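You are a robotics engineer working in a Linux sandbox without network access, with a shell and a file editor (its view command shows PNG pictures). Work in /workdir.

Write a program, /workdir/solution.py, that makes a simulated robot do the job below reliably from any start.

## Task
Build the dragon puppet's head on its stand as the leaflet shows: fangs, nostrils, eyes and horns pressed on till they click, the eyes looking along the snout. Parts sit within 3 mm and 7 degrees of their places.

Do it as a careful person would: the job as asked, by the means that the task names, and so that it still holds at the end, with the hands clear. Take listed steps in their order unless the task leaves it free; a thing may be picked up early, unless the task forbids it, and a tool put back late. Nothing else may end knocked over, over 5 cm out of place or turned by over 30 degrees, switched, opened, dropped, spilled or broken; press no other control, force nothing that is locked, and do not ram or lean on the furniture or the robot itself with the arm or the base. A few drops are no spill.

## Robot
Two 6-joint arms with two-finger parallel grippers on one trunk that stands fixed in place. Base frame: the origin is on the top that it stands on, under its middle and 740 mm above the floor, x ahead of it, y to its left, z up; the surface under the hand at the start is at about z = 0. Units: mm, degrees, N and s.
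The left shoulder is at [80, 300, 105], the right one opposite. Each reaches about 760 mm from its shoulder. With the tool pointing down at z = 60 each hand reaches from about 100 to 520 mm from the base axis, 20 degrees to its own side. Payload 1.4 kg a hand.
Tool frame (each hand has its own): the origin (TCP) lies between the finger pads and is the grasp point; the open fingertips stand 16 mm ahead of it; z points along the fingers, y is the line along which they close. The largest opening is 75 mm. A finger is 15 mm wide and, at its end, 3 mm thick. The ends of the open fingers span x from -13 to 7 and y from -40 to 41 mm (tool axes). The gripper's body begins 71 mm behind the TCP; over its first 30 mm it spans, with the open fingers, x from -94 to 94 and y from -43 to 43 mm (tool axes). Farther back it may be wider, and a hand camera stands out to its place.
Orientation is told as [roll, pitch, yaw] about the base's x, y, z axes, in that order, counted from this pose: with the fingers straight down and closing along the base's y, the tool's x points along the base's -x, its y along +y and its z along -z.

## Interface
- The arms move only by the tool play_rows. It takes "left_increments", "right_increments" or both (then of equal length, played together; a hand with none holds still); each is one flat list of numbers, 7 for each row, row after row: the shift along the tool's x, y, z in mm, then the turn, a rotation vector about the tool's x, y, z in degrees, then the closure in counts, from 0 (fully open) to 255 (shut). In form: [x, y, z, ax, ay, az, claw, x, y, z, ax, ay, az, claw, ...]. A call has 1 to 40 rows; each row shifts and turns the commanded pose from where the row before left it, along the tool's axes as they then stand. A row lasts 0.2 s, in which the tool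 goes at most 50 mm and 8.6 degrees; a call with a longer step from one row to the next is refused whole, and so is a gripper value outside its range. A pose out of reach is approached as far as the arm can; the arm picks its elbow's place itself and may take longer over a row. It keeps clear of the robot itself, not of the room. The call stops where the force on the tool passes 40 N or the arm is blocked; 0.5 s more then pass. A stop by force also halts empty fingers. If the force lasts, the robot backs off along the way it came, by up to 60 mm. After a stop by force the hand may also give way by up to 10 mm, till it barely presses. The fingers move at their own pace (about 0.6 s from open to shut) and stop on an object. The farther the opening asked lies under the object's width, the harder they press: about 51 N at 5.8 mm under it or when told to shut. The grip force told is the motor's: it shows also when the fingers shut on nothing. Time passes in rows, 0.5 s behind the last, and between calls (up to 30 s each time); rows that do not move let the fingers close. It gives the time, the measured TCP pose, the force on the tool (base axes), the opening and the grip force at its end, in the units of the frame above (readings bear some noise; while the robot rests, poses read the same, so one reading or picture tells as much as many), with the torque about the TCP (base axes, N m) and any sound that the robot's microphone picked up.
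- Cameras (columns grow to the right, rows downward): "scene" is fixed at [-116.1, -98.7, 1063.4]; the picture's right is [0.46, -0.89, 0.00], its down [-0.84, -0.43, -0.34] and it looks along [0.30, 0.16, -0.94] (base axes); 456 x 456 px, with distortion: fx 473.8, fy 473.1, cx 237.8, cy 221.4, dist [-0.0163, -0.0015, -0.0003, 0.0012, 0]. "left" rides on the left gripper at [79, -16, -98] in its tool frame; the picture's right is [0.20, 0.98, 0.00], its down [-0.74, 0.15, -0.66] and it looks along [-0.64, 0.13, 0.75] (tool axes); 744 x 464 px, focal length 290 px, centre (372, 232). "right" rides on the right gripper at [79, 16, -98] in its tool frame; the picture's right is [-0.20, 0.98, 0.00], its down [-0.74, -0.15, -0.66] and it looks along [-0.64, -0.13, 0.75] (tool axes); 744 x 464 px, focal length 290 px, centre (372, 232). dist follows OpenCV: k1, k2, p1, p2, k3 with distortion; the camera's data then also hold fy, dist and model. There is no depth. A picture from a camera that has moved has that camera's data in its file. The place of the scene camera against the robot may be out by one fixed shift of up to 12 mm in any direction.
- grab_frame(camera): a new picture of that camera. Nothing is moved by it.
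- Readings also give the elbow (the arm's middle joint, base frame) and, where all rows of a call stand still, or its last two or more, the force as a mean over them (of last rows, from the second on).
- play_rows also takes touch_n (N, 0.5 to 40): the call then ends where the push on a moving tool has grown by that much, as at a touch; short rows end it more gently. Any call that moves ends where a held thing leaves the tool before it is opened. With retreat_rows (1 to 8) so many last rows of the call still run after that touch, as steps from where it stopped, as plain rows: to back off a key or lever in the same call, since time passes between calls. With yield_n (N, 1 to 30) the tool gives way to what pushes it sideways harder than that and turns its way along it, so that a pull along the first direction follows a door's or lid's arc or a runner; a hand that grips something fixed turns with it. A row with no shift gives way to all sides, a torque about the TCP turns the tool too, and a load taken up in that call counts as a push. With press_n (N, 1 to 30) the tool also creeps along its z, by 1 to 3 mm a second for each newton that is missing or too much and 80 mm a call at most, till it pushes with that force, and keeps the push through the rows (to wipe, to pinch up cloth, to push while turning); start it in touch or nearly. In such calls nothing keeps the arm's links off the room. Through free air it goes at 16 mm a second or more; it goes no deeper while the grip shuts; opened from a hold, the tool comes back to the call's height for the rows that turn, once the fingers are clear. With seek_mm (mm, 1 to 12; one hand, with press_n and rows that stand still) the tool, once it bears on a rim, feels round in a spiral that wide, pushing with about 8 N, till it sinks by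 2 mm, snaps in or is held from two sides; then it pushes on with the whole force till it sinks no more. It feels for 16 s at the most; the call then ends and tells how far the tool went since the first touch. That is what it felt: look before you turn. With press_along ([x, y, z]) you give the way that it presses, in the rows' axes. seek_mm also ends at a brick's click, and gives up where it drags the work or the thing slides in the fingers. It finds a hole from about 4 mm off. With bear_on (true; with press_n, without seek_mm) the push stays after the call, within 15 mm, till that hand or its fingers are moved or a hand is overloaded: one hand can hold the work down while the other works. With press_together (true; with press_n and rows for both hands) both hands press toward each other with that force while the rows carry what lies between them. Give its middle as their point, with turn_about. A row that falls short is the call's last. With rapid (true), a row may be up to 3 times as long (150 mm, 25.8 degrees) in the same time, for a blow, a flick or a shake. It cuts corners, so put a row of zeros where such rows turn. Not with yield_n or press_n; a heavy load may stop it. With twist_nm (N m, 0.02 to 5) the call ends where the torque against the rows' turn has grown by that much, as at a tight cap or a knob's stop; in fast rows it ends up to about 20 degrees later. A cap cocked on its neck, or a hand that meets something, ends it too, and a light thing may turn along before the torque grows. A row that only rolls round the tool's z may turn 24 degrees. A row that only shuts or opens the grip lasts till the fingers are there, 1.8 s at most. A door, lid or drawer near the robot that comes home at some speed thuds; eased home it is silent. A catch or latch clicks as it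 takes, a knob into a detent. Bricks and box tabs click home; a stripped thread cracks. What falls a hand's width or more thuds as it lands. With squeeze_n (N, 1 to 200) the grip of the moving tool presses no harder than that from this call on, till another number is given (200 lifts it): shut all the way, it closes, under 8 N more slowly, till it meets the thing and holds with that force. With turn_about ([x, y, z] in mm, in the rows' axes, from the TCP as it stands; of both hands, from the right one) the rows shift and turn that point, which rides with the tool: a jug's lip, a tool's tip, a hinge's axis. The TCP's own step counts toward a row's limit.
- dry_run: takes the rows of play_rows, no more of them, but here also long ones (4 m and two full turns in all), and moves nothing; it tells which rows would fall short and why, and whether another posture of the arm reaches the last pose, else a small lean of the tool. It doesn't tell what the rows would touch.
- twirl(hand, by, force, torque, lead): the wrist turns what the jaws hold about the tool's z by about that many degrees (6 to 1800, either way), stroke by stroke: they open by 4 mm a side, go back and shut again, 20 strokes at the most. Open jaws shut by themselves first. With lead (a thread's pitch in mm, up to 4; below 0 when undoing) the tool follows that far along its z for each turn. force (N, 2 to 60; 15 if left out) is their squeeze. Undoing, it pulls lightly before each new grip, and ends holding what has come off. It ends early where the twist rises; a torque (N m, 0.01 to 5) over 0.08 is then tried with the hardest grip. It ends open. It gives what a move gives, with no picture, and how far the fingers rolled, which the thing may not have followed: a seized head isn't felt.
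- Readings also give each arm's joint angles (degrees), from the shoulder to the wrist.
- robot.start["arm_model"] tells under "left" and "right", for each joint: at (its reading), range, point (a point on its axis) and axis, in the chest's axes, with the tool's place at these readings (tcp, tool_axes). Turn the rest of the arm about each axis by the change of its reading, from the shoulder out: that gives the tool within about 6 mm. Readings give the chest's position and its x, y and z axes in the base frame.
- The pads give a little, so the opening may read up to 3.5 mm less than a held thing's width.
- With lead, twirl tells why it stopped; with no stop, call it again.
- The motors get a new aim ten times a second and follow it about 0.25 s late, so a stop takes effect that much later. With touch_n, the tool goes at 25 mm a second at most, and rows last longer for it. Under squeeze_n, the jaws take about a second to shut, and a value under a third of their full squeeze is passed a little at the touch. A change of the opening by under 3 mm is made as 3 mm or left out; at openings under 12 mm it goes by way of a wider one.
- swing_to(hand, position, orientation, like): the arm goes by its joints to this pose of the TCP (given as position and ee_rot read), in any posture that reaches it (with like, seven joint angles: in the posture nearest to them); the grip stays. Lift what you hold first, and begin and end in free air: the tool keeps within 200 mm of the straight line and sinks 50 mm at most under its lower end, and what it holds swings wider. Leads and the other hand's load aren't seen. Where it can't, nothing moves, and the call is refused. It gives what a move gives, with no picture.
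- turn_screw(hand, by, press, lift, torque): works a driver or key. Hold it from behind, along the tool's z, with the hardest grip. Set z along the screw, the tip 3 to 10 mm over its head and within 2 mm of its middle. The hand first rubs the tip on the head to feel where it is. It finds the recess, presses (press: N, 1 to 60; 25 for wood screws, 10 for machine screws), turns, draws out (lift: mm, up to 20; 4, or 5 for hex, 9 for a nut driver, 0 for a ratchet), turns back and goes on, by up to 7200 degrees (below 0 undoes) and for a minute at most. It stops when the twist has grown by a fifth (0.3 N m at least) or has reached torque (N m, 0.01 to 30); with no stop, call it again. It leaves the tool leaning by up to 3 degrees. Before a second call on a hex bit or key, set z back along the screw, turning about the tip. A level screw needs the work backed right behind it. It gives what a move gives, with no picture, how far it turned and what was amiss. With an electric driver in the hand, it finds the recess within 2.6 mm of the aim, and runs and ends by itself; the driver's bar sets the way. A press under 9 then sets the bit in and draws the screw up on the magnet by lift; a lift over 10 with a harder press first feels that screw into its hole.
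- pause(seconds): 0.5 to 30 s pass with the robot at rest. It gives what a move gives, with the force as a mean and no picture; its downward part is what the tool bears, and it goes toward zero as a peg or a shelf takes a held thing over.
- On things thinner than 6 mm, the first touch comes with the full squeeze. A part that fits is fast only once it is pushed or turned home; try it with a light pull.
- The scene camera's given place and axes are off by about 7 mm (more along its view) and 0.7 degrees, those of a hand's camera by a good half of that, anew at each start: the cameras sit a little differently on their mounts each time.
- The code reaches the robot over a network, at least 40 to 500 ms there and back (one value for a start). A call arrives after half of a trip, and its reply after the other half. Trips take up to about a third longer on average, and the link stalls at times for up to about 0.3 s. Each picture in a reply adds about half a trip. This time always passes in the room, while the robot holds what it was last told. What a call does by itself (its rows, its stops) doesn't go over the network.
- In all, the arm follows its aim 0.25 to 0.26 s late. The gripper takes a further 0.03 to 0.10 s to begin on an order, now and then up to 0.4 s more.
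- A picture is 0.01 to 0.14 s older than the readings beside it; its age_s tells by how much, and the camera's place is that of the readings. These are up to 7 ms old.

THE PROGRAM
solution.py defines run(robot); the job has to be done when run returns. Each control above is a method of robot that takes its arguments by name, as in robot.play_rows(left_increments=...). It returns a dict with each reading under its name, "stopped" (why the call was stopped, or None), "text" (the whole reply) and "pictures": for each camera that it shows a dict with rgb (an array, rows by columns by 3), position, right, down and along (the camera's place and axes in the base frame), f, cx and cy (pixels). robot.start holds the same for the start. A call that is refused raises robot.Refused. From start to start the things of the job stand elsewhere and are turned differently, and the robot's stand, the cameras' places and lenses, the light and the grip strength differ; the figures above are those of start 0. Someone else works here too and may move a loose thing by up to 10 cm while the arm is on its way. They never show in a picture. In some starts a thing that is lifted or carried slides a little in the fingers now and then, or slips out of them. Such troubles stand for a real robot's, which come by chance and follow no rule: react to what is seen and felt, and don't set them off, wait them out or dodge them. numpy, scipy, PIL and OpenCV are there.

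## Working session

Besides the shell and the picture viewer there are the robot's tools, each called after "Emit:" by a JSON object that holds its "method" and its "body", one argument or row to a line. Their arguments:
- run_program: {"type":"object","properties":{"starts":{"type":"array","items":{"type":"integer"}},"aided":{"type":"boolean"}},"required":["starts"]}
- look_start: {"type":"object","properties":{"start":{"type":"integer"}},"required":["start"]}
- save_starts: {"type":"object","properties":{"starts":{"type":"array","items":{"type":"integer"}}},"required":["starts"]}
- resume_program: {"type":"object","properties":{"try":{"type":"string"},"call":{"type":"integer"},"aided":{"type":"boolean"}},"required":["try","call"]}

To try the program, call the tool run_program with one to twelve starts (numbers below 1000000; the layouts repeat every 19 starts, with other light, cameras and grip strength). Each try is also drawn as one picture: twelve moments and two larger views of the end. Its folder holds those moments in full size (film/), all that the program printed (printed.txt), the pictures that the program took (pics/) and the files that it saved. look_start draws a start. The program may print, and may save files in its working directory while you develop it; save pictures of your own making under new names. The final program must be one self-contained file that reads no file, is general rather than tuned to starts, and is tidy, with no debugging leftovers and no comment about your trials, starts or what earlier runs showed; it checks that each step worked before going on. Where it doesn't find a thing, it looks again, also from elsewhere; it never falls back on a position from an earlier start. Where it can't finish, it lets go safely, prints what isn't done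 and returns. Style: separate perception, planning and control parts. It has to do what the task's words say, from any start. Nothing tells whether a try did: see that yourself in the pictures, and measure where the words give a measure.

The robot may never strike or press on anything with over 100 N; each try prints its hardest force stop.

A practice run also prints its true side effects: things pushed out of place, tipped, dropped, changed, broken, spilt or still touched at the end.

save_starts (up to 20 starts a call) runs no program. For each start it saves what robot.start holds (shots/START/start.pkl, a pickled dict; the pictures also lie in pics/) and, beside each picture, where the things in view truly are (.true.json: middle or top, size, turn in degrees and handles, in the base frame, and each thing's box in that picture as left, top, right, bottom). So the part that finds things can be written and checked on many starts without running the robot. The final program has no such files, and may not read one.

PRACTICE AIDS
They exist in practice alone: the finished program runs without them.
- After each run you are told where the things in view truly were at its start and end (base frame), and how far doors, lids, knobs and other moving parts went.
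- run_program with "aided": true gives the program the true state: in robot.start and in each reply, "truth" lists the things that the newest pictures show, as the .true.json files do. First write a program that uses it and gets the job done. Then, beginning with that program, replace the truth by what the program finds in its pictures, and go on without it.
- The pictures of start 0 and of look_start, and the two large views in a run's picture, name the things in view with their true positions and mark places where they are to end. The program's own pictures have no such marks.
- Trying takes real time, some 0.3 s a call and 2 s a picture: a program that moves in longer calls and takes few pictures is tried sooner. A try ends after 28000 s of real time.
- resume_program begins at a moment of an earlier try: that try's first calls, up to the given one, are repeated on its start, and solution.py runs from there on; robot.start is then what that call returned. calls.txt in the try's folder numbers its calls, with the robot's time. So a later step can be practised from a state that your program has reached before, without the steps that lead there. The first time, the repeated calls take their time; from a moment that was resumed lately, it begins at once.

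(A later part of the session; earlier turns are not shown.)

```bash
cd /workdir && cat src/d_fitting.py
```

```text
# ======================================================================
# Perception: fitting outlines to the edges in pictures
# ======================================================================

class Unknown:
    """Numbers to be estimated, with what is believed of them beforehand."""

    def __init__(self, spread, expected=0.0):
        spread = np.asarray(spread, float)
        self.weight = np.diag(spread ** -2.0)
        self.expected = expected + np.zeros(len(spread))
        self.value = self.expected.copy()
        self.covariance = np.diag(spread ** 2.0)

    def hold(self, loosening):
        """Takes the estimate as the belief from now on, less sure by the given spread."""
        self.expected = self.value.copy()
        self.weight = np.linalg.inv(self.covariance + np.diag(np.square(loosening)))


def twists(axes, points):
    """Motion (turn, shift of the origin) for one degree about each axis through its point."""
    return np.radians(np.vstack([axes.T, np.cross(points, axes).T]))


def slides(axes):
    return np.vstack([np.zeros((3, len(axes))), axes.T])


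class Frame:
    """A pose that may ride on a parent, and may be off by an unknown turn about a pivot and a shift."""

    def __init__(self, nominal, error=None, pivot=(0, 0, 0), parent=None):
        self.nominal, self.error, self.parent = nominal, error, parent
        self.pivot = apply(nominal, pivot)

    def local(self):
        if self.error is None:
            return self.nominal
        return shifted(turned_about(self.nominal, turn(self.error.value[:3]), self.pivot), self.error.value[3:])

    def pose(self):
        return self.local() if self.parent is None else self.parent.pose() @ self.local()

    def rates(self):
        """For each unknown, how the frame moves with it."""
        out = [] if self.parent is None else self.parent.rates()
        if self.error is not None:
            above = np.eye(4) if self.parent is None else self.parent.pose()
            axes = above[:3, :3].T
            pivot = apply(above, self.pivot + self.error.value[3:])
            out = out + [(self.error, np.hstack([twists(axes, pivot), slides(axes)]))]
        return out


class ArmErrors:
    """How an arm and its camera truly lie against their readings."""

    def __init__(self, side, mount):
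        self.side, self.mount = side, mount
        self.offsets = Unknown([1.5, 1.5, 1.5, 4.0, 3.0, 6.0])
        self.footing = Unknown([1.0, 1.0, 0.01, 15.0, 15.0, 10.0])
        self.sag = Unknown([0.001, 0.02, 0.02, 0.08, 0.08, 0.001], [0, 0.04, 0.03, 0.25, 0.25, 0])
        self.slack = Unknown([0.05, 0.03, 0.001, 0.07, 0.07, 0.05], [0.11, 0.02, 0, 0.21, 0.2, 0.02])
        self.flange = Unknown([0.7, 0.7, 0.7])
        self.seating = Unknown([0.4, 0.4, 0.4, 3.0, 3.0, 3.0])
        self.ground = Frame(np.eye(4), self.footing, arm_base(side))
        self.unknowns = [self.offsets, self.footing, self.sag, self.slack, self.flange, self.seating]

    def loading(self, joints, headings=0.0):
        """Each joint's load, and to which side of its backlash (-1 to 1) the load or its last move has put it."""
        load = weight_torques(self.side, joints)
        return load, np.tanh(load / 0.25 - headings * np.array([3.0, 1.0, 0.0, 0.2, 0.2, 2.0]))

    def bend(self, load, lean):
        return self.offsets.value + self.sag.value * load + self.slack.value * lean

    def chain(self, true_joints):
        ground = self.ground.pose()
        tool, points, axes = forward(self.side, true_joints)
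        return ground @ tool @ pose(None, self.flange.value), apply(ground, points), axes @ ground[:3, :3].T

    def chain_at(self, joints):
        """Tool poses and joint places for readings of the joints."""
        return self.chain(joints + self.bend(*self.loading(joints)))

    def joints_for(self, tools, headings=0.0):
        """The readings at which the tool truly has these poses."""
        true_joints = backward(self.side, inverse(self.ground.pose()) @ tools @ pose(None, -self.flange.value))
        return true_joints - self.bend(*self.loading(true_joints - self.offsets.value - self.sag.value * weight_torques(self.side, true_joints), headings))


class ToolFrame:
    """The true pose of a tool at one reading of its joints."""

    def __init__(self, errors, joints, headings, play=0.0, spread=0.08):
        self.errors, self.joints, self.headings = errors, joints, headings
        self.load, self.lean = errors.loading(joints, headings)
        self.play = Unknown([spread] * 6, play)
        self.cache = None, None

    def chain(self):
        joints = self.joints + self.errors.bend(self.load, self.lean) + self.play.value
        key = np.r_[joints, self.errors.footing.value, self.errors.flange.value].tobytes()
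        if self.cache[0] != key:
            self.cache = key, self.errors.chain(joints)
        return self.cache[1]

    def pose(self):
        return self.chain()[0]

    def readings_for(self, tools):
        """The readings that take the tool from here through some nearby poses."""
        rough = self.errors.joints_for(tools, self.headings) - self.play.value
        headings, out = self.headings, []
        for before, after in zip([self.joints, *rough], rough):
            headings = np.clip(headings + (after - before) / 0.12, -1, 1)
            out.append(headings)
        return self.errors.joints_for(tools, np.array(out)) - self.play.value

    def rates(self):
        tool, points, axes = self.chain()
        e, joint = self.errors, twists(axes, points)
        return e.ground.rates() + [(e.offsets, joint), (e.sag, joint * self.load), (e.slack, joint * self.lean),
                                   (e.flange, slides(tool[:3, :3].T)), (self.play, joint)]


class Body:
    """A shape at a place.

    A part also has the merit with which it was recognised, and tells whether its pose is sure,
    on which seat it sits and whether it is home there.
    """
    merit, sure, seat, home = 0.0, True, None, False

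    def __init__(self, kind, shape, frame):
        self.kind, self.shape, self.frame = kind, shape, frame

    def pose(self):
        return self.frame.pose()

    def centre(self):
        return apply(self.pose(), self.shape.centre)


def tint(colour):
    """Redness and blueness against green, and brightness, all as logarithms."""
    log = np.log(colour + 4.0)
    return np.stack([log[..., 0] - log[..., 1], log[..., 2] - log[..., 1], np.log(colour.mean(-1) + 4.0)], -1)


def likeness(tints, paint):
    """How much (0 to 1) tints look like a paint."""
    (red, blue), end, width, darkest, brightest = PAINTS[paint]
    a, b, light = tints[..., 0] - red, tints[..., 1] - blue, tints[..., 2]
    da, db = end[0] - red, end[1] - blue
    share = np.clip((a * da + b * db) / (da * da + db * db), 0, 1)
    beyond = np.maximum(0, np.maximum(math.log(darkest) - light, light - math.log(brightest + 4)))
    distance = ((a - share * da) ** 2 + (b - share * db) ** 2) / width ** 2 + (beyond / 0.3) ** 2
    return 1 / (1 + distance * distance * distance)


class View:
    """A picture with its camera's frame and the bodies that were there when it was taken."""

    def __init__(self, image, focal, middle, frame, bodies=(), tool=None):
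        self.image, self.focal, self.middle = image, focal, np.asarray(middle, float)
        self.frame, self.bodies, self.tool = frame, list(bodies), tool
        self.size = np.array(image.shape[1::-1])

    def eye(self):
        return self.frame.pose()[:3, 3]

    def project(self, points, camera=None):
        """Pixels and depths of points."""
        camera = self.frame.pose() if camera is None else camera
        local = (np.asarray(points, float) - camera[:3, 3]) @ camera[:3, :3]
        return self.focal * local[..., :2] / np.maximum(local[..., 2:], 1.0) + self.middle, local[..., 2]

    def rays(self, pixels):
        flat = (np.asarray(pixels, float) - self.middle) / self.focal
        return unit(np.concatenate([flat, np.ones_like(flat[..., :1])], -1) @ self.frame.pose()[:3, :3].T)

    def on_level(self, pixels, height):
        """Where the rays through pixels meet a height."""
        rays, eye = self.rays(pixels), self.eye()
        return eye + rays * ((height - eye[2]) / np.minimum(rays[..., 2:], -1e-3))

    def frames(self, pixels, depth, border=4):
        return (depth > 15) & (pixels >= border).all(-1) & (pixels < self.size - 1 - border).all(-1)

    def colours(self, pixels):
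        shape = pixels.shape[:-1]
        if not pixels.size:
            return np.zeros(shape + (3,), np.float32)
        maps = pixels.reshape(-1, shape[-1], 2).astype(np.float32)
        return cv2.remap(self.image, maps, None, cv2.INTER_LINEAR, borderMode=cv2.BORDER_REPLICATE).reshape(shape + (3,))


def hidden(eye, points, placed, skip=None, owners=None):
    """Which points cannot be seen from eye; placed lists (shape, pose). A point's own hull is passed over."""
    out = np.zeros(len(points), bool)
    lengths = norm(points - eye)
    rays = (points - eye) / lengths[:, None]

    def near(centre, radius):
        along = np.clip(rays @ (centre - eye), 0, lengths)
        return norm(eye + rays * along[:, None] - centre) < radius

    for index, (shape, frame) in enumerate(placed):
        close = near(apply(frame, shape.centre), shape.radius) & ~out
        if not close.any():
            continue
        back = inverse(frame)
        local, local_eye = apply(back, points), apply(back, eye)
        for number, hull in enumerate(shape.hulls):
            test = close & ~out
            if len(shape.hulls) > 1:
                test &= near(apply(frame, hull.centre), hull.radius)
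            if index == skip:
                test &= owners != number
            if test.any():
                out[test] = hull.blocks(local_eye, local[test])
    return out


class Outline:
    """Points on the visible outline of a body in a view, and the picture's edges next to them."""

    def __init__(self, view, body, placed, spacing=3.0, most=260):
        self.view, self.body = view, body
        camera, frame = view.frame.pose(), body.pose()
        eye = apply(inverse(frame), camera[:3, 3])
        features = body.shape.hulls + body.shape.marks
        pieces = [feature.outline(eye) + (number,) for number, feature in enumerate(features) if feature.paint]
        start, end, inside = (np.vstack([piece[k] for piece in pieces]) for k in range(3))
        owner = np.concatenate([np.full(len(piece[0]), piece[3]) for piece in pieces])
        sight = (start + end) / 2 - eye
        lengths = view.focal * norm(np.cross(end - start, sight)) / np.maximum((sight * sight).sum(1), 100.0)
        lengths = np.where(lengths > 120, np.sqrt(120 * lengths), lengths)
        total = np.cumsum(lengths)
        step = max(spacing, total[-1] / most) if len(total) else spacing
        along = np.arange(step / 2, total[-1] if len(total) else 0, step)
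        edge = np.searchsorted(total, along)
        share = 1 - (total[edge] - along) / lengths[edge]
        start, end, inside, owner = start[edge], end[edge], inside[edge], owner[edge]
        local = start + (end - start) * share[:, None]
        outward = unit(np.cross(end - start, local - eye))
        outward *= np.where(((local - inside) * outward).sum(1) < 0, -1, 1)[:, None]
        points, outward = apply(frame, local), outward @ frame[:3, :3].T
        pixels, depth = view.project(points, camera)
        keep = np.nonzero(view.frames(pixels, depth))[0]
        self.framed = len(keep)
        if len(keep):
            sight = camera[:3, 3] - points[keep]
            lifted = points[keep] + 1.2 * unit(sight)
            aside = outward[keep] * (1.6 * depth[keep] / view.focal)[:, None]
            own = next((k for k, (shape, other) in enumerate(placed)
                        if shape is body.shape and np.array_equal(other, frame)), None)
            on_mark = (owner[keep] >= len(body.shape.hulls))[:, None]
            covered = hidden(camera[:3, 3], np.vstack([lifted + aside * ~on_mark, lifted - aside * ~on_mark]),
                             placed, own, np.tile(owner[keep], 2))
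            keep = keep[~covered.reshape(2, -1).any(0)]
        self.start, self.end, self.share = start[keep], end[keep], share[keep]
        self.local, self.owner, self.pixels = local[keep], owner[keep], pixels[keep]
        self.normals = unit((outward[keep] @ camera[:3, :3])[:, :2])
        self.paints = np.array([feature.paint or "" for feature in features])[self.owner]
        self.offsets, self.trust = np.zeros(len(keep)), np.zeros(len(keep))

    def search(self, width):
        """Finds, across the outline, the likeliest edge that has the body's paint on its inner side."""
        if not len(self.local):
            return self
        grain = 0.5 if width < 7 else 1.0
        steps = np.arange(-math.ceil(width) - 3, math.ceil(width) + 3.01, grain)
        lines = self.pixels[:, None] + self.normals[:, None] * steps[:, None]
        along = (self.normals @ [[0, 1], [-1, 0]])[:, None] * 0.8
        colour = sum(self.view.colours(lines + k * along) for k in (-1, 0, 1)) / 3
        one, two = int(1 / grain), int(2 / grain)
        change = np.zeros_like(colour)
        change[:, one:-one] = colour[:, 2 * one:] - colour[:, :-2 * one]
        grey = change.mean(-1, keepdims=True)
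        strength = np.sqrt(0.7 * grey[..., 0] ** 2 + ((change - grey) ** 2).sum(-1))
        tints, like = tint(colour), np.zeros(strength.shape)
        for paint in set(self.paints):
            like[self.paints == paint] = likeness(tints[self.paints == paint], paint)
        # In the shade, white takes on the tint of the table.
        like[self.paints == "white"] += 0.5 * likeness(tints[self.paints == "white"], "shaded")
        core = slice(two, -two)
        inner = np.minimum(np.maximum(like[:, :-2 * two], like[:, two - one:-two - one] * 0.5), 1)
        outer = np.minimum(like[:, 2 * two:], 1)
        contrast = strength[:, core] / (colour[:, core].mean(-1) + 40)
        peak = ((strength[:, core] >= strength[:, two - 1:-two - 1])
                & (strength[:, core] > strength[:, two + 1:len(steps) - two + 1]))
        quality = peak * inner * (1 - 0.6 * outer) * contrast ** 2 / (contrast ** 2 + 0.1 ** 2)
        best = (quality * np.exp(-0.5 * (steps[core] / (0.7 * width)) ** 2)).argmax(1)
        rows = np.arange(len(best))
        low, mid, high = (strength[rows, best + two + k * one] for k in (-1, 0, 1))
        self.offsets = steps[best + two] + np.clip(0.5 * (low - high) / np.minimum(low - 2 * mid + high, -1e-6), -0.6, 0.6)
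        self.trust = np.where(quality[rows, best] > 0.12, quality[rows, best], 0)
        self.targets = self.pixels + self.normals * self.offsets[:, None]
        return self

    def misfit(self):
        """How far the outline lies beyond the edges (pixels), and how that grows as the body moves."""
        camera = self.view.frame.pose()
        points = apply(self.body.pose(), self.local)
        pixels, depth = self.view.project(points, camera)
        flat = (pixels - self.view.middle) / self.view.focal
        pull = np.c_[self.normals, -(self.normals * flat).sum(1)] * (self.view.focal / np.maximum(depth, 1))[:, None]
        pull = pull @ camera[:3, :3].T
        return ((pixels - self.targets) * self.normals).sum(1), np.c_[np.cross(points, pull), pull]

    def agreeing(self, within=1.2):
        return (self.trust > 0) & (np.abs(self.offsets) < within)


def outlines(view, bodies, width, **options):
    """The searched outlines of those bodies that show in the view."""
    placed = [(body.shape, body.pose()) for body in view.bodies]
    camera, out = view.frame.pose(), []
    for body in bodies:
        if body not in view.bodies:
            continue
        local = apply(inverse(camera), body.centre())
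        if (np.abs(local[:2]) - 1.6 * body.shape.radius < local[2] * view.size / view.focal * 0.55).all():
            outline = Outline(view, body, placed, **options)
            if len(outline.local):
                out.append(outline.search(width))
    return out


class Equations:
    """Normal equations of a least-squares step in some unknowns."""

    def __init__(self, unknowns):
        self.unknowns = list({id(unknown): unknown for unknown in unknowns}.values())
        ends = np.cumsum([0] + [len(unknown.value) for unknown in self.unknowns])
        self.slots = {id(u): slice(a, b) for u, a, b in zip(self.unknowns, ends, ends[1:])}
        self.matrix, self.gradient = np.zeros((ends[-1], ends[-1])), np.zeros(ends[-1])
        for unknown in self.unknowns:
            slot = self.slots[id(unknown)]
            self.matrix[slot, slot] = unknown.weight
            self.gradient[slot] = unknown.weight @ (unknown.value - unknown.expected)

    def motion(self, frame):
        out = np.zeros((6, len(self.gradient)))
        for unknown, rate in frame.rates():
            if id(unknown) in self.slots:
                out[:, self.slots[id(unknown)]] += rate
        return out

    def add(self, misfit, rows, weights, motion):
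        used = np.nonzero(np.abs(motion).max(0) > 1e-9)[0]
        motion, weighted = motion[:, used], rows.T * weights
        self.matrix[np.ix_(used, used)] += motion.T @ (weighted @ rows) @ motion
        self.gradient[used] += motion.T @ (weighted @ misfit)

    def solve(self):
        covariance = np.linalg.inv(self.matrix)
        step = -covariance @ self.gradient
        for unknown in self.unknowns:
            slot = self.slots[id(unknown)]
            unknown.value = unknown.value + step[slot]
            unknown.covariance = covariance[slot, slot]


def edge_weights(outline, misfit, scale):
    """Weights of an outline's edges. Their errors are alike, so many count for less than their number."""
    weights = outline.trust / (1 + (misfit / scale) ** 2) ** 2
    return weights / (0.35 ** 2 + 0.1 * scale ** 2) / (1 + weights.sum() / 60)


def adjust(views, bodies, unknowns, widths=(6, 4, 2.5, 2), **options):
    """Moves the unknowns till the outlines of the bodies lie on the edges of the views."""
    found = []
    for width in widths:
        found = [outline for view in views for outline in outlines(view, bodies, width, **options)]
        for scale in (width, 0.6 * width, 0.4 * width):
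            equations = Equations(unknowns)
            cameras = {id(view): equations.motion(view.frame) for view in views}
            for outline in found:
                misfit, rows = outline.misfit()
                motion = equations.motion(outline.body.frame) - cameras[id(outline.view)]
                equations.add(misfit, rows, edge_weights(outline, misfit, scale), motion)
            equations.solve()
    for outline in found:
        outline.offsets = -outline.misfit()[0]
    return found


def gone(found, view, body):
    """Whether a view that should show a body shows nothing of it."""
    own = [outline for outline in found if outline.view is view and outline.body is body]
    return sum(len(outline.trust) for outline in own) > 15 and agreement(own) < 0.04


def agreement(found):
    """The share of the outlines that lies on edges of the right paint."""
    return sum((o.trust * o.agreeing()).sum() for o in found) / (2 + sum(len(o.trust) for o in found))
```

```bash
cd /workdir && cat src/d_search.py; cat devlog.py; cat sub.py; cat dv.py
```

```text
# ======================================================================
# Perception: finding things by their paint
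# ======================================================================

def grid(*ranges):
    return np.stack(np.meshgrid(*ranges, indexing="ij"), -1)


def covered(view, bodies, margin=2):
    """The pixels that the bodies cover."""
    mask, back = np.zeros(view.image.shape[:2], np.uint8), inverse(view.frame.pose())
    for body in bodies:
        local = back @ body.pose()
        for hull in body.shape.hulls:
            start, end = (apply(local, points) for points in hull.ends)
            cut = (start[:, 2] > 12) != (end[:, 2] > 12)
            share = (12 - start[cut, 2:]) / (end[cut, 2:] - start[cut, 2:])
            points = np.vstack([start[start[:, 2] > 12], end[end[:, 2] > 12], start[cut] + share * (end - start)[cut]])
            if len(points) > 2:
                pixels = np.clip(view.focal * points[:, :2] / points[:, 2:] + view.middle, -3e4, 3e4)
                cv2.fillConvexPoly(mask, cv2.convexHull(pixels.round().astype(np.int32)), 1)
    return cv2.dilate(mask, np.ones((2 * margin + 1,) * 2, np.uint8)) > 0


class Witnesses:
    """Views that are asked which paint lies at a point. They say nothing where a known body is in the way."""

    def __init__(self, views, ground=()):
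        self.views = views
        self.masks = [covered(view, [body for body in view.bodies if body not in ground]) for view in views]

    def add(self, body):
        for view, mask in zip(self.views, self.masks):
            view.bodies.append(body)
            mask |= covered(view, [body])

    def tints(self, points):
        """For each view: which of the points it shows, their tints and the weight of its word."""
        for view, mask in zip(self.views, self.masks):
            pixels, depth = view.project(points)
            shown = np.nonzero(view.frames(pixels, depth, 1) & (depth < 650))[0]
            columns, rows = pixels[shown].round().astype(int).T
            free = ~mask[rows, columns]
            yield shown[free], tint(view.image[rows[free], columns[free]]), np.minimum(300 / depth[shown[free]], 1.5)

    def painted(self, points, paints):
        """How sure it is (0 to 1) that each point lies in something of these paints."""
        flat = points.reshape(-1, 3)
        total, count = np.full(len(flat), 0.7 * math.log(0.3)), np.full(len(flat), 0.7)
        for shown, tints, weight in self.tints(flat):
            like = np.max([likeness(tints, paint) for paint in paints], 0)
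            total[shown] += weight * np.log(0.15 + 0.85 * like)
            count[shown] += weight
        return np.exp(total / count).reshape(points.shape[:-1])


@functools.cache
def probes(kind):
    """The size of the cells in which a kind is looked for, points in its bulk, and points just beside it."""
    shape, paints = SHAPES[kind], LOOKS[kind].paints
    cell = float(np.clip(shape.radius / 20, 1.5, 5.0))
    hulls = [hull for hull in shape.hulls if hull.paint in paints] or shape.hulls
    skin = np.vstack([hull.skin(1.2 * cell) for hull in hulls])
    inside = np.vstack([hull.inside + (hull.skin(2 * cell) - hull.inside) * np.maximum(0, 1 - 0.8 * cell / hull.half)
                        for hull in hulls])
    around = np.vstack([skin + 1.7 * cell * unit(RANDOM.normal(size=skin.shape)) for _ in range(8)])
    around = RANDOM.permutation(around[shape.outside(around) > 1.1 * cell])[:500]
    beside = [around[(around @ up > (shape.points @ up).min()) & (shape.outside(around - 2.2 * cell * up) > 0.3 * cell)][:80]
              for up in LOOKS[kind].ups]
    return cell, RANDOM.permutation(inside)[:110], beside


def sightings(witnesses, kind, cells, ground):
    """Places among cells (a level grid) that show the kind's paint, the likeliest first."""
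    floor = cells + ground(cells)[..., None] * Z
    sure = np.max([witnesses.painted(floor + height * Z, LOOKS[kind].paints) for height in LOOKS[kind].levels], 0)
    shape, spacing = SHAPES[kind], norm(cells[1, 0] - cells[0, 0])
    sure = cv2.GaussianBlur(sure, (0, 0), max(0.4, (shape.high - shape.low).min() / 5 / spacing))
    places = []
    while sure.max() > 0.38 and len(places) < 12:
        place = peak = floor[np.unravel_index(sure.argmax(), sure.shape)]
        for _ in range(3):
            weight = np.maximum(sure - 0.36, 0) * (norm((floor - place)[..., :2]) < shape.radius + 3)
            place = (floor * weight[..., None]).sum((0, 1)) / weight.sum()
        places.append(place)
        sure[np.minimum(*(norm((floor - point)[..., :2]) for point in (place, peak))) < 0.8 * shape.radius + 7] = 0
    return places


def guesses(witnesses, kind, place, ground, reach):
    """The poses within reach of a place at which the kind fills its paint best."""
    shape, (paints, ups, lifts, _) = SHAPES[kind], LOOKS[kind]
    cell, inside, beside = probes(kind)
    half = shape.radius + reach + 3 * cell
    across = np.arange(-half, half + cell, cell)
    origin = np.array([place[0] - half, place[1] - half, -2 * cell])
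    tall = max(np.ptp(shape.points @ up) for up in ups) + max(lifts) + place[2] + 14 + 5 * cell
    sure = witnesses.painted(grid(across + place[0], across + place[1], np.arange(0, tall, cell) + origin[2]), paints)
    steps = np.arange(-7, 8) * math.ceil(reach / cell / 7)
    steps = grid(steps, steps, [0]).reshape(-1, 3)
    centres = np.r_[place[:2], 0] + steps[norm(steps) * cell <= reach] * cell
    yaws = turns_about(Z, np.arange(0, 360, float(np.clip(100 * cell / shape.radius, 5, 15))))
    strides = np.array(sure.strides) // sure.itemsize
    options = []
    for (number, up), lift in itertools.product(enumerate(ups), lifts):
        rotations = yaws @ turn_onto(up, Z)
        middles = centres + (ground(centres) + lift + shape.centre @ up - (shape.points @ up).min())[:, None] * Z
        base = ((middles - origin) / cell).round().astype(int) @ strides
        offsets = [((points - shape.centre) @ rotations.transpose(0, 2, 1) / cell).round().astype(int) @ strides
                   for points in (inside, beside[number])]
        filled, spilt = (sure.take(offset[:, None] + base[:, None], mode="clip").mean(-1) for offset in offsets)
        score = np.where(filled > 0.4, filled - 0.7 * spilt, 0)
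        for index in np.nonzero(score.max(1) > 0)[0]:
            middle = middles[score[index].argmax()]
            options.append((score[index].max(), number, pose(rotations[index], middle - rotations[index] @ shape.centre)))
    options.sort(key=lambda option: -option[0])
    chosen = []
    for score, number, frame in options:
        if score < 0.55 * options[0][0] or len(chosen) == 7:
            break
        rivals = [other for same, other in chosen if same == number or len(ups) > 5]
        if sum(same == number for same, _ in chosen) < 2 and all(unlikeness(kind, frame, other) > 0.25 for other in rivals):
            chosen.append((number, frame))
    return [frame for _, frame in chosen]


def unlikeness(kind, a, b):
    """How far apart two poses of a kind are, in its own radii, leaving out turns that change nothing."""
    shape = SHAPES[kind]
    ends = shape.centre + shape.radius * (np.array([Z, -Z]) if kind in TURNED else np.eye(3))
    return min(norm(apply(a, ends) - apply(b @ same, ends)).max() for same in sameness(kind)) / shape.radius


def loose_body(kind, frame, turns=10.0, shift=8.0):
    return Body(kind, SHAPES[kind], Frame(frame, Unknown([turns] * 3 + [shift] * 3), SHAPES[kind].centre))


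def try_fit(views, body, widths=(6, 4, 2.5)):
    """Fits a body that the views do not know yet, and gives its outlines. The views stay as they were."""
    plays = [view.tool.play for view in views]
    before = [play.value for play in plays]
    for view in views:
        view.bodies.append(body)
    found = adjust(views, [body], [body.frame.error] + plays, widths, most=120)
    for view, play, value in zip(views, plays, before):
        view.bodies.remove(body)
        play.value = value
    return found


def afloat(body, ground):
    """How far a body's lowest point is over the ground."""
    points = apply(body.pose(), body.shape.points)
    return (points[:, 2] - ground(points)).min()


def rate(views, body, ground, widths):
    """Fits a body and sets its merit: how well it agrees with the views and lies as such a thing does."""
    found = try_fit(views, body, widths)
    astray = min(abs(afloat(body, ground) - lift) for lift in LOOKS[body.kind].lifts)
    body.merit = agreement(found) + 0.03 * (body.pose()[2, 2] > 0.9) - 0.03 * np.clip(astray - 2.5, 0, 5)
    body.sure = body.kind != "eye" or sum((o.agreeing() & (o.paints == "iris")).sum() for o in found) > 14
    return body


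def nearest_views(witnesses, point, count):
    """The views that show a point best."""
    shown = [(-weight[0], index) for index, (seen, _, weight) in enumerate(witnesses.tints(point[None])) if len(seen)]
    return [witnesses.views[index] for _, index in sorted(shown)[:count]]


def turn_gaze(views, body):
    """Spins an eye about its neck till its iris lies where the views show one."""
    ring = apply(pose(turn_onto(Z, GAZE), EYE_MIDDLE), level(circle(5.5, count=12), 10.5))
    spun = body.pose() @ poses(turns_about(Z, np.arange(0, 360, 8.0)), np.zeros(3))
    points = ring @ spun[:, :3, :3].transpose(0, 2, 1) + spun[:, None, :3, 3]
    score = np.zeros(len(spun))
    for view in views:
        pixels, depth = view.project(points)
        facing = (unit(points - apply(body.pose(), EYE_MIDDLE)) * unit(view.eye() - points)).sum(-1) > 0.25
        tints = tint(view.colours(pixels))
        score += ((likeness(tints, "iris") - 0.5 * likeness(tints, "white")) * facing * view.frames(pixels, depth)).sum(1)
    return loose_body("eye", spun[score.argmax()])


def recognise(witnesses, kind, place, ground, reach):
    """The body of this kind that suits the pictures best near a place, or None. Its merit is 0 to 1."""
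    first = max(6.0, 2.4 * probes(kind)[0])
    options = []
    for frame in guesses(witnesses, kind, place, ground, reach):
        body = loose_body(kind, frame)
        views = nearest_views(witnesses, body.centre(), 7)
        if kind == "eye":
            body = turn_gaze(views, body)
        options.append(rate(views, body, ground, np.geomspace(first, 2.5, 3 + (first > 8))))
    return max(options, key=lambda body: body.merit, default=None)


def discover(witnesses, wanted, cells, ground):
    """Bodies among the cells, up to the wanted number of each of some look-alike kinds. The witnesses learn them."""
    options = [recognise(witnesses, kind, place, ground, 6 + 0.5 * SHAPES[kind].radius)
               for kind in wanted if wanted[kind]
               for place in sightings(witnesses, kind, cells, ground)[:sum(wanted.values()) + 3]]
    bodies = []
    for body in sorted(filter(None, options), key=lambda body: -body.merit):
        apart = all(other.shape.outside(apply(inverse(other.pose()) @ body.pose(), probes(body.kind)[1])).min() > -0.5
                    for other in bodies)
        if body.merit > 0.28 and apart and sum(other.kind == body.kind for other in bodies) < wanted[body.kind]:
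            bodies.append(body)
            witnesses.add(body)
    return bodies


def find_leaflet(views, mat):
    """The leaflet, which leans somewhere behind the mat, or None."""
    options = []
    for x, y in itertools.product((35, 90), (0, -70, 70, -140, 140)):
        body = loose_body("leaflet", mat @ pose(None, [MAT_HALF[0] + x, y, -MAT_TOP]))
        body.frame.error = Unknown([0.01, 2, 6, 40, 60, 1])
        body.merit = agreement(try_fit(views, body, (30, 18, 10, 5, 3)))
        options.append(body)
        if body.merit > 0.4:
            break
    return max((body for body in options if body.merit > 0.25), key=lambda body: body.merit, default=None)


def wooden_blocks(witnesses, cells):
    """Boxes round whatever wood stands on the cells (a level grid) and is not a known body."""
    heights = np.arange(3.0, 46.0, 3.0)
    wood = witnesses.painted(cells[:, :, None] + heights[:, None] * Z, ("wood",)) > 0.55
    tops = np.where(wood[..., :2].any(-1), 3.0 + 3.0 * wood.sum(-1), 0)
    count, labels = cv2.connectedComponents(cv2.dilate((tops > 0).astype(np.uint8), np.ones((3, 3), np.uint8)))
    boxes = []
    for label in range(1, count):
        inside = (labels == label) & (tops > 0)
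        if inside.sum() > 3 and np.percentile(tops[inside], 75) > 7:
            centre, size, yaw = cv2.minAreaRect(cells[inside][:, :2].astype(np.float32))
            x, y = np.array(size) / 2 + 2.5
            shape = Shape([Hull(block(-x, x, -y, y, 0, np.percentile(tops[inside], 75) + 2))])
            boxes.append(Body("block", shape, Frame(pose(turn(yaw * Z), [*centre, cells[0, 0, 2]]))))
    return boxes


import pickle,io,base64,zlib,os,traceback
np.set_printoptions(suppress=True,linewidth=190,precision=2)
class Recorder:
    def __init__(s,robot,n=0): s._r=robot; s.start=robot.start; s.Refused=robot.Refused; s.log=[]; s.n=n
    def __getattr__(s,name):
        f=getattr(s._r,name)
        def g(**k):
            d=f(**k); s.n+=1; s.log.append((name,k,{a:(b if a!='pictures' else {c:{x:y for x,y in p.items() if x!='rgb'} for c,p in b.items()}) for a,b in d.items()})); return d
        return g
def _named():
    d={k:v for k,v in globals().items() if isinstance(v,(type,Shape))}
    d.update({'S'+k:v for k,v in SHAPES.items()}); d.update({f'T{k}':v for k,v in enumerate(SEATS)}); return d
def dump_state(b,extra=None):
    ids={id(v):k for k,v in _named().items()}; ids[id(b.rig.robot)]='robot'
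    class P(pickle.Pickler):
        def persistent_id(s,o): return ids.get(id(o))
    f=io.BytesIO(); P(f).dump((b,extra,b.rig.robot.n,RANDOM.bit_generator.state)); return zlib.compress(f.getvalue())
def load_state(data,robot):
    d=_named(); d['robot']=robot
    class U(pickle.Unpickler):
        def persistent_load(s,k): return d[k]
    b,extra,n,rs=U(io.BytesIO(zlib.decompress(data))).load(); robot.n=n; RANDOM.bit_generator.state=rs; return b,extra
def checkpoint(b,name,extra=None): open(f'ck_{b.rig.robot.n}_{name}.bin','wb').write(dump_state(b,extra))
def overlay(view,found,centre,r,s,text=''):
    im=(255*(np.clip(view.image,0,255)/255.)**.7).astype(np.uint8)[:,:,::-1]
    c=np.clip(np.round(centre),r,view.size-r).astype(int); im=cv2.resize(im[c[1]-r:c[1]+r,c[0]-r:c[0]+r],(s,s),interpolation=cv2.INTER_CUBIC); k=s/(2*r)
    for o in found:
        if o.view is not view: continue
        px=view.project(apply(o.body.pose(),o.local))[0]
        for u,t,a in zip(px,o.trust,o.agreeing()):
            cv2.circle(im,tuple(np.round(((u-c+r+.5)*k-.5)*4).astype(int)),3,(0,255,0) if a else (0,255,255) if t>0 else (0,0,255),-1,cv2.LINE_AA,2)
    im=np.ascontiguousarray(im[::-1,::-1]); cv2.putText(im,text,(3,12),0,.42,(255,255,255),1,cv2.LINE_AA); return im
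def say(b,*a): print(f'[{b.rig.robot.n}]',*a)
def instrument(b):
    fit=World.fit
    def f(w,views,bodies,*a,**k):
        found=fit(w,views,bodies,*a,**k); n=b.rig.robot.n
        for i,v in enumerate(views):
            if getattr(v,'shown',0): continue
            v.shown=1; t=(v.loads+bodies)[0]; px,d=v.project(t.centre()); r=int(np.clip(v.focal/max(d,30)*(t.shape.radius*1.1+14),40,230))
            ag=' '.join(f'{o.body.kind[:3]}{agreement([o])*100:.0f}' for o in found if o.view is v)
            cv2.imwrite(f'ov_{n:04d}_{i}.jpg',overlay(v,found,px,r,330,f'{n} {v.tool.errors.side[0]} {ag}'))
        return found
    World.fit=f
def begin(robot):
    r=Recorder(robot)
    if 'STATE' in globals(): b,extra=load_state(base64.b64decode(STATE),r)
    else: b,extra=Builder(r),None
    instrument(b); return b,extra
def guarded(f):
    def run(robot):
        b,extra=begin(robot); t=time.process_time()
        try: f(b,extra)
        except Exception: print(traceback.format_exc()[-900:]); print(b.rig.robot.log[-1][2]['text'][:600] if b.rig.robot.log else '')
        finally:
            checkpoint(b,'end'); pickle.dump(b.rig.robot.log,open('log.pkl','wb')); print('cpu',round(time.process_time()-t),'calls',b.rig.robot.n)
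    return run
def sub(f,a,b,c=1):
    f='src/'+f if '/' not in f and f[1]=='_' else f
    s=open(f).read(); assert a in s,(f,a[:60]); open(f,'w').write(s.replace(a,b) if c==0 else s.replace(a,b,c))
def cut(f,a,b,new):
    "replace from start marker a up to (not including) marker b"
    f='src/'+f if '/' not in f and f[1]=='_' else f
    s=open(f).read(); i=s.index(a); j=s.index(b,i+1) if b else len(s); open(f,'w').write(s[:i]+new+s[j:])
import glob,pickle,sys,types
for f in sorted(glob.glob('src/*.py')): exec(compile(open(f).read(),f,'exec'))
from mont import *
np.set_printoptions(suppress=True,linewidth=190,precision=2)
NS=types.SimpleNamespace
def draw(view,found,s=2,crop=None):
    im=(255*(np.clip(view.image,0,255)/255.)**.7).astype(np.uint8)[:,:,::-1]; im=cv2.resize(im,None,fx=s,fy=s,interpolation=cv2.INTER_CUBIC)
    for o in found:
        if o.view is not view: continue
        px=view.project(apply(o.body.pose(),o.local))[0]
        for u,t,a in zip(px,o.trust,o.agreeing()):
            cv2.circle(im,tuple(np.round((u+.5)*s*4-2).astype(int)),4 if s<3 else 5,(0,255,0) if a else (0,255,255) if t>0 else (0,0,255),-1,cv2.LINE_AA,2)
    if crop is not None:
        c,r=crop; im=cv2.getRectSubPix(im,(2*r*s,2*r*s),tuple(float(x) for x in (np.array(c)+.5)*s))
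    return np.ascontiguousarray(im[::-1,::-1])
```

```bash
cd /workdir && cat src/a_geometry.py src/b_solids.py; cat ov.py rp.py
```

```text
"""Builds the dragon puppet's head on its stand with two arms.

Parts of the program, in order: geometry and kinematics, the kit's shapes,
perception, planning, control, and the job itself. Units are mm, degrees, N.
"""
import collections
import contextlib
import functools
import itertools
import math
import time

import cv2
import numpy as np
from scipy.optimize import least_squares
from scipy.spatial import ConvexHull, cKDTree
from scipy.spatial.transform import Rotation

# ======================================================================
# Geometry and kinematics
# ======================================================================

X, Y, Z = np.eye(3)
SIDES = ("left", "right")
SIGN = {"left": 1, "right": -1}
OTHER = {"left": "right", "right": "left"}
RANDOM = np.random.default_rng(0)
TOOL_DOWN = np.diag([-1.0, 1.0, -1.0])

ARM_BASE = np.array([60.0, 300.0, 105.0])
SHOULDER, UPPER_ARM, FOREARM, WRIST, HAND, TCP_OFFSET = 20.0, 264.0, 252.25, 74.0, 166.3, 44.0
ELBOW_BEND = 13.77
JOINT_LOW = np.array([-100.0, -88.0, 24.0, -88.0, 10.0, -118.0])
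JOINT_HIGH = np.array([100.0, 118.0, 175.0, 88.0, 170.0, 118.0])
STIFFNESS = np.radians([80.0, 80.0, 80.0, 10.0, 10.0, 10.0])


class Trouble(Exception):
    """A step did not come off and has to be tried anew or given up."""


class NoWay(Trouble):
    """No way was found to where an arm should go."""


class OutOfReach(Trouble):
    """The robot would not take an arm all the way."""


def unit(v):
    v = np.asarray(v, float)
    return v / np.maximum(np.linalg.norm(v, axis=-1, keepdims=True), 1e-12)


def norm(v):
    return np.linalg.norm(v, axis=-1)


def turn(vector):
    """Rotation matrix of a rotation vector in degrees."""
    return cv2.Rodrigues(np.radians(np.asarray(vector, float)))[0]


def turn_vector(rotation):
    return Rotation.from_matrix(rotation[..., :3, :3]).as_rotvec(degrees=True)


def angle_between(a, b):
    return math.degrees(math.acos(np.clip(unit(a) @ unit(b), -1, 1)))


def turn_onto(a, b):
    """Smallest rotation that takes direction a to direction b."""
    axis = np.cross(a, b)
    if norm(axis) < 1e-9:
        axis = np.cross(a, X if abs(unit(a)[0]) < 0.9 else Y)
    return turn(unit(axis) * angle_between(a, b))


def pose(rotation=None, position=(0, 0, 0)):
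    out = np.eye(4)
    if rotation is not None:
        out[:3, :3] = rotation
    out[:3, 3] = position
    return out


def shifted(frame, shift):
    return pose(frame[:3, :3], frame[:3, 3] + shift)


def turned_about(frame, rotation, point):
    return pose(rotation @ frame[:3, :3], point + rotation @ (frame[:3, 3] - point))


def inverse(frame):
    return pose(frame[:3, :3].T, -frame[:3, :3].T @ frame[:3, 3])


def apply(frame, points):
    return np.asarray(points, float) @ frame[:3, :3].T + frame[:3, 3]


def blend(a, b, share):
    rotation = a[:3, :3] @ turn(turn_vector(a[:3, :3].T @ b[:3, :3]) * share)
    return pose(rotation, a[:3, 3] + (b[:3, 3] - a[:3, 3]) * share)


def gap(a, b):
    """Distance and angle between two poses."""
    return norm(a[:3, 3] - b[:3, 3]), norm(turn_vector(a[:3, :3].T @ b[:3, :3]))


def arm_base(side):
    return ARM_BASE * [1, SIGN[side], 1]


def forward(side, joints):
    """Tool poses, and points and axes of the six joints, for joint angles of shape (..., 6)."""
    s = SIGN[side]
    q = np.radians(joints)[..., None]
    heading = -s * q[..., 0, :]
    out = np.cos(heading) * X + np.sin(heading) * Y
    across = np.cos(heading) * Y - np.sin(heading) * X

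    def leaning(angle):
        return np.sin(angle) * out + np.cos(angle) * Z

    pitch = q[..., 1, :] + q[..., 2, :] + q[..., 3, :]
    base = arm_base(side) + 0 * out
    shoulder = base + SHOULDER * out
    elbow = shoulder + UPPER_ARM * leaning(q[..., 1, :])
    wrist = elbow + FOREARM * leaning(q[..., 1, :] + q[..., 2, :] - math.radians(ELBOW_BEND))
    hand = wrist + WRIST * leaning(pitch)
    swing, roll = s * (q[..., 4, :] - math.pi / 2), -s * q[..., 5, :]
    hinge = leaning(pitch + math.pi / 2)
    z = np.cos(swing) * leaning(pitch) + np.sin(swing) * across
    sideways = np.cos(swing) * across - np.sin(swing) * leaning(pitch)
    x = np.cos(roll) * hinge + np.sin(roll) * sideways
    y = np.cos(roll) * sideways - np.sin(roll) * hinge
    tool = np.zeros(out.shape[:-1] + (4, 4))
    tool[..., :3, :] = np.stack([x, y, z, hand + HAND * z + TCP_OFFSET * x], -1)
    tool[..., 3, 3] = 1
    points = np.stack([base, shoulder, elbow, wrist, hand, hand], -2)
    axes = np.stack([-s * Z + 0 * out, across, across, across, -s * hinge, -s * z], -2)
    return tool, points, axes


def backward(side, tool):
    """Joint angles for tool poses of shape (..., 4, 4); out of reach, the elbow comes out straight."""
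    s = SIGN[side]
    x, z = tool[..., :3, 0], tool[..., :3, 2]
    hand = tool[..., :3, 3] - HAND * z - TCP_OFFSET * x - arm_base(side)
    heading = np.arctan2(hand[..., 1], hand[..., 0])
    cos, sin = np.cos(heading), np.sin(heading)
    z_out, z_across = z[..., 0] * cos + z[..., 1] * sin, z[..., 1] * cos - z[..., 0] * sin
    x_out, x_across = x[..., 0] * cos + x[..., 1] * sin, x[..., 1] * cos - x[..., 0] * sin
    swing = np.arcsin(np.clip(z_across, -1, 1))
    pitch = np.arctan2(z_out, z[..., 2]) % (2 * math.pi)
    x_along = x_out * np.sin(pitch) + x[..., 2] * np.cos(pitch)
    roll = np.arctan2(np.cos(swing) * x_across - np.sin(swing) * x_along,
                      x_out * np.cos(pitch) - x[..., 2] * np.sin(pitch))
    reach = np.hypot(hand[..., 0], hand[..., 1]) - SHOULDER - WRIST * np.sin(pitch)
    height = hand[..., 2] - WRIST * np.cos(pitch)
    bend = np.arccos(np.clip((reach ** 2 + height ** 2 - UPPER_ARM ** 2 - FOREARM ** 2)
                             / (2 * UPPER_ARM * FOREARM), -1, 1))
    shoulder = np.arctan2(reach, height) - np.arctan2(FOREARM * np.sin(bend), UPPER_ARM + FOREARM * np.cos(bend))
    elbow = bend + math.radians(ELBOW_BEND)
    return np.degrees(np.stack([-s * heading, shoulder, elbow, pitch - shoulder - elbow,
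                                math.pi / 2 + s * swing, -s * roll], -1))


def joint_margin(joints):
    return np.minimum(joints - JOINT_LOW, JOINT_HIGH - joints).min(-1)


def joint_torques(chain, point, force):
    """Torques (N m) that a force at a point of the tool puts on the joints."""
    _, points, axes = chain
    lever = np.asarray(point)[..., None, :] - points
    return (np.cross(lever, np.asarray(force)[..., None, :]) * axes).sum(-1) / 1000


def weight_torques(side, joints):
    """Torques (N m) of the arm's own weight."""
    tool, points, axes = forward(side, joints)
    _, shoulder, elbow, wrist, hand, _ = np.moveaxis(points, -2, 0)
    camera = tool[..., :3, 3] + tool[..., :3, :3] @ [79.0, 0.0, -98.0]
    masses = ((1.0, (shoulder + 2 * elbow) / 3, 2), (1.0, (elbow + 2 * wrist) / 3, 3), (0.4, hand, 4),
              (0.7, hand + 70 * tool[..., :3, 2], 6), (0.08, camera, 6))
    total = 0
    for mass, centre, joints_before in masses:
        torque = (np.cross(centre[..., None, :] - points, -Z) * axes).sum(-1)
        total = total + mass * 9.81e-3 * torque * (np.arange(6) < joints_before)
    return total


def frames_along(z, towards):
    """Rotations with the given z axes whose x axes lie as near as can be to towards."""
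    z = unit(z)
    y = unit(np.cross(z, towards))
    return np.stack([np.cross(y, z), y, np.broadcast_to(z, y.shape)], -1)


def poses(rotations, positions):
    out = np.zeros(np.broadcast_shapes(rotations.shape[:-2], np.shape(positions)[:-1]) + (4, 4))
    out[..., :3, :3], out[..., :3, 3], out[..., 3, 3] = rotations, positions, 1
    return out


def moved_by(frames, shifts):
    return poses(frames[..., :3, :3], frames[..., :3, 3] + shifts)


def turns_about(axis, angles):
    return Rotation.from_rotvec(np.asarray(angles, float)[:, None] * axis, degrees=True).as_matrix()


# ======================================================================
# The kit's shapes
# ======================================================================

class Hull:
    """A convex piece of a thing. Its outline is looked for in pictures if it has a paint."""

    def __init__(self, points, paint=None):
        points = np.asarray(points, float)
        hull = ConvexHull(points)
        self.paint = paint
        self.points = points[hull.vertices]
        self.centre = (self.points.min(0) + self.points.max(0)) / 2
        self.inside = self.points.mean(0)
        self.radius = norm(self.points - self.centre).max()
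        self.planes = np.unique(hull.equations.round(4), axis=0)
        face, corner = np.nonzero(hull.neighbors > np.arange(len(hull.neighbors))[:, None])
        first, second = hull.equations[face], hull.equations[hull.neighbors[face, corner]]
        real = (first[:, :3] * second[:, :3]).sum(1) < 1 - 1e-7
        self.faces = first[real], second[real]
        self.ends = tuple(points[hull.simplices[face, (corner + k) % 3]][real] for k in (1, 2))
        self.triangles = points[hull.simplices]
        self.half = np.ptp(self.points, axis=0) / 2
        diagonal = np.abs(self.points - self.centre)[:, :2].sum(1).max()
        self.rounding = min((self.half[:2].sum() - diagonal) / (2 - math.sqrt(2)), self.half[:2].min())

    def outline(self, eye):
        """The edges that bound the piece as seen from eye, each with a point on its inner side."""
        first, second = (plane[:, :3] @ eye + plane[:, 3] > 0 for plane in self.faces)
        start, end = (points[first != second] for points in self.ends)
        return start, end, np.broadcast_to(self.inside, start.shape)

    def blocks(self, eye, points):
        """Whether the piece lies between eye and each of the points."""
        at_eye = self.planes[:, :3] @ eye + self.planes[:, 3]
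        at_point = points @ self.planes[:, :3].T + self.planes[:, 3]
        crossing = at_eye / np.where(np.abs(at_eye - at_point) < 1e-9, 1e-9, at_eye - at_point)
        enter = np.where(at_eye > 0, np.where(at_point < at_eye, crossing, np.inf), 0).max(1)
        leave = np.where((at_eye <= 0) & (at_point > 0), crossing, 1).min(1)
        return enter < leave

    def skin(self, spacing):
        """Points spread over the piece, its corners and edges first."""
        count = int(norm(self.triangles - np.roll(self.triangles, 1, 1)).max() / spacing * 2) + 2
        shares = np.array([(i, j, count - i - j) for i in range(count + 1) for j in range(count + 1 - i)]) / count
        points = np.einsum("sk,tkd->tsd", shares, self.triangles).reshape(-1, 3)
        points = points[np.argsort(-norm((points - self.centre) / self.half))]
        tree, open_, kept = cKDTree(points), np.ones(len(points), bool), []
        while open_.any():
            kept.append(points[open_.argmax()])
            open_[tree.query_ball_point(kept[-1], 0.8 * spacing)] = False
        return np.array(kept)


class Mark:
    """A line on a flat face, with the given paint on its left as seen from outside."""

    def __init__(self, points, facing, paint, closed=True):
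        points = np.asarray(points, float)
        self.paint = paint
        self.facing = unit(facing)
        self.start, self.end = points, np.roll(points, -1, 0)
        if not closed:
            self.start, self.end = self.start[:-1], self.end[:-1]
        self.inside = self.start + unit(np.cross(self.facing, self.end - self.start))

    def outline(self, eye):
        seen = unit(eye - self.start) @ self.facing > 0.17
        return self.start[seen], self.end[seen], self.inside[seen]


def rounded(x0, x1, half_width, back, front=None, inset=0.0):
    """Counter-clockwise outline of a rectangle with rounded corners at its back (x0) and front (x1)."""
    front = back if front is None else front
    out = []
    for quarter, (radius, sx, sy) in enumerate(((front, 1, 1), (back, -1, 1), (back, -1, -1), (front, 1, -1))):
        r = max(radius - inset, 0.05)
        centre = np.array([(x1 if sx > 0 else x0) - sx * (inset + r), sy * (half_width - inset - r)])
        angles = np.radians(90 * quarter + np.linspace(0, 90, 7))
        out.append(centre + r * np.c_[np.cos(angles), np.sin(angles)])
    return np.vstack(out)


def rectangle(x0, x1, y0, y1):
    return np.array([(x0, y0), (x1, y0), (x1, y1), (x0, y1)], float)


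def circle(radius, x=0.0, y=0.0, count=28):
    angles = np.arange(count) * 2 * math.pi / count
    return radius * (1 + 3.3 / count ** 2) * np.c_[np.cos(angles), np.sin(angles)] + [x, y]


def level(outline, z):
    return np.c_[outline, np.full(len(outline), z)]


def block(x0, x1, y0, y1, z0, z1):
    return np.array(list(itertools.product((x0, x1), (y0, y1), (z0, z1))), float)


def slab(x0, x1, half_width, z0, z1, back, front, below, above):
    """Points of a rounded slab whose lower and upper edges have the given fillets."""
    rings = []
    for angle in np.radians([0, 30, 60, 90]):
        rise, inset = 1 - math.sin(angle), 1 - math.cos(angle)
        rings.append(level(rounded(x0, x1, half_width, back, front, below * inset), z0 + below * rise))
        rings.append(level(rounded(x0, x1, half_width, back, front, above * inset), z1 - above * rise))
    return np.vstack(rings)


def lathe(profile, x=0.0, y=0.0, count=28):
    """Points of a turned piece, from (radius, height) pairs."""
    return np.vstack([level(circle(r, x, y, count), z) for r, z in profile])


def facing_mark(outline, centre, facing, paint):
    """A mark whose flat outline is laid on the face through centre."""
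    return Mark(level(outline, 0.0) @ turn_onto(Z, np.asarray(facing, float)).T + centre, facing, paint)


class Shape:
    """Convex pieces and marks in a thing's own axes."""

    def __init__(self, hulls, marks=()):
        self.hulls, self.marks = list(hulls), list(marks)
        self.points = np.vstack([hull.points for hull in self.hulls])
        self.low, self.high = self.points.min(0), self.points.max(0)
        self.centre = (self.low + self.high) / 2
        self.radius = norm(self.points - self.centre).max()

    def outside(self, points):
        """About how far points lie outside."""
        return np.min([(points @ hull.planes[:, :3].T + hull.planes[:, 3]).max(-1) for hull in self.hulls], 0)

    def contains(self, points, margin):
        """Which of a list of points lie inside by more than a margin."""
        inside = np.zeros(len(points), bool)
        for hull in self.hulls:
            near = np.nonzero((np.abs(points - hull.centre) < hull.half - margin).all(1))[0]
            for part in np.array_split(near, len(near) // 5000 + 1):
                inside[part] |= (points[part] @ hull.planes[:, :3].T + hull.planes[:, 3]).max(1) < -margin
        return inside

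    @functools.cache
    def balls(self, spacing, radius):
        """The surface as a cloud of balls: x, y, z, radius."""
        return level(np.vstack([hull.skin(spacing) for hull in self.hulls]), radius)
import sys,glob,cv2
from mont import mont
d=sorted(glob.glob(f'runs/{sys.argv[1]}*'))[-1] if '/' not in sys.argv[1] else sys.argv[1]
lo,hi=(int(sys.argv[2]),int(sys.argv[3])) if len(sys.argv)>3 else (0,99999)
fs=[f for f in sorted(glob.glob(d+'/ov_*.jpg')) if lo<=int(f.split('ov_')[1][:4])<=hi]
n=int(sys.argv[4]) if len(sys.argv)>4 else 12
fs=fs[-n:]; print(len(fs)); mont([cv2.imread(f) for f in fs],min(4,len(fs)))
"offline replay of a logged try"
from dv import *
exec(compile(open('devlog.py').read(),'devlog.py','exec'))
class Replay:
    class Refused(Exception): pass
    def __init__(s,run):
        s.dir=sorted(glob.glob(f'runs/{run}*'))[-1]; s.log=pickle.load(open(s.dir+'/log.pkl','rb')); s.n=0
        s.end=max(int(f.split('ck_')[1].split('_')[0]) for f in glob.glob(s.dir+'/ck_*')); s.first=s.end-len(s.log)
        s.pics=sorted(glob.glob(s.dir+'/pics/*.png')); grabs=[i for i,l in enumerate(s.log) if l[0]=='grab_frame']
        s.pic=dict(zip(grabs,s.pics[len(s.pics)-len(grabs):]))
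    def reply(s,i):
        d=dict(s.log[i][2])
        if i in s.pic: d['pictures']={c:dict(p,rgb=cv2.imread(s.pic[i])[:,:,::-1]) for c,p in d['pictures'].items()}
        return d
    def __getattr__(s,name):
        def g(**k):
            i=s.n-s.first
            if i>=len(s.log) or s.log[i][0]!=name: raise EOFError(f'replay diverged at {s.n}')
            s.n+=1; return s.reply(i)
        return g
def resume(run,ck):
    r=Replay(run); f=ck if '/' in str(ck) else glob.glob(f'{r.dir}/ck_{ck}_*')[0]; return load_state(open(f,'rb').read(),r)
```

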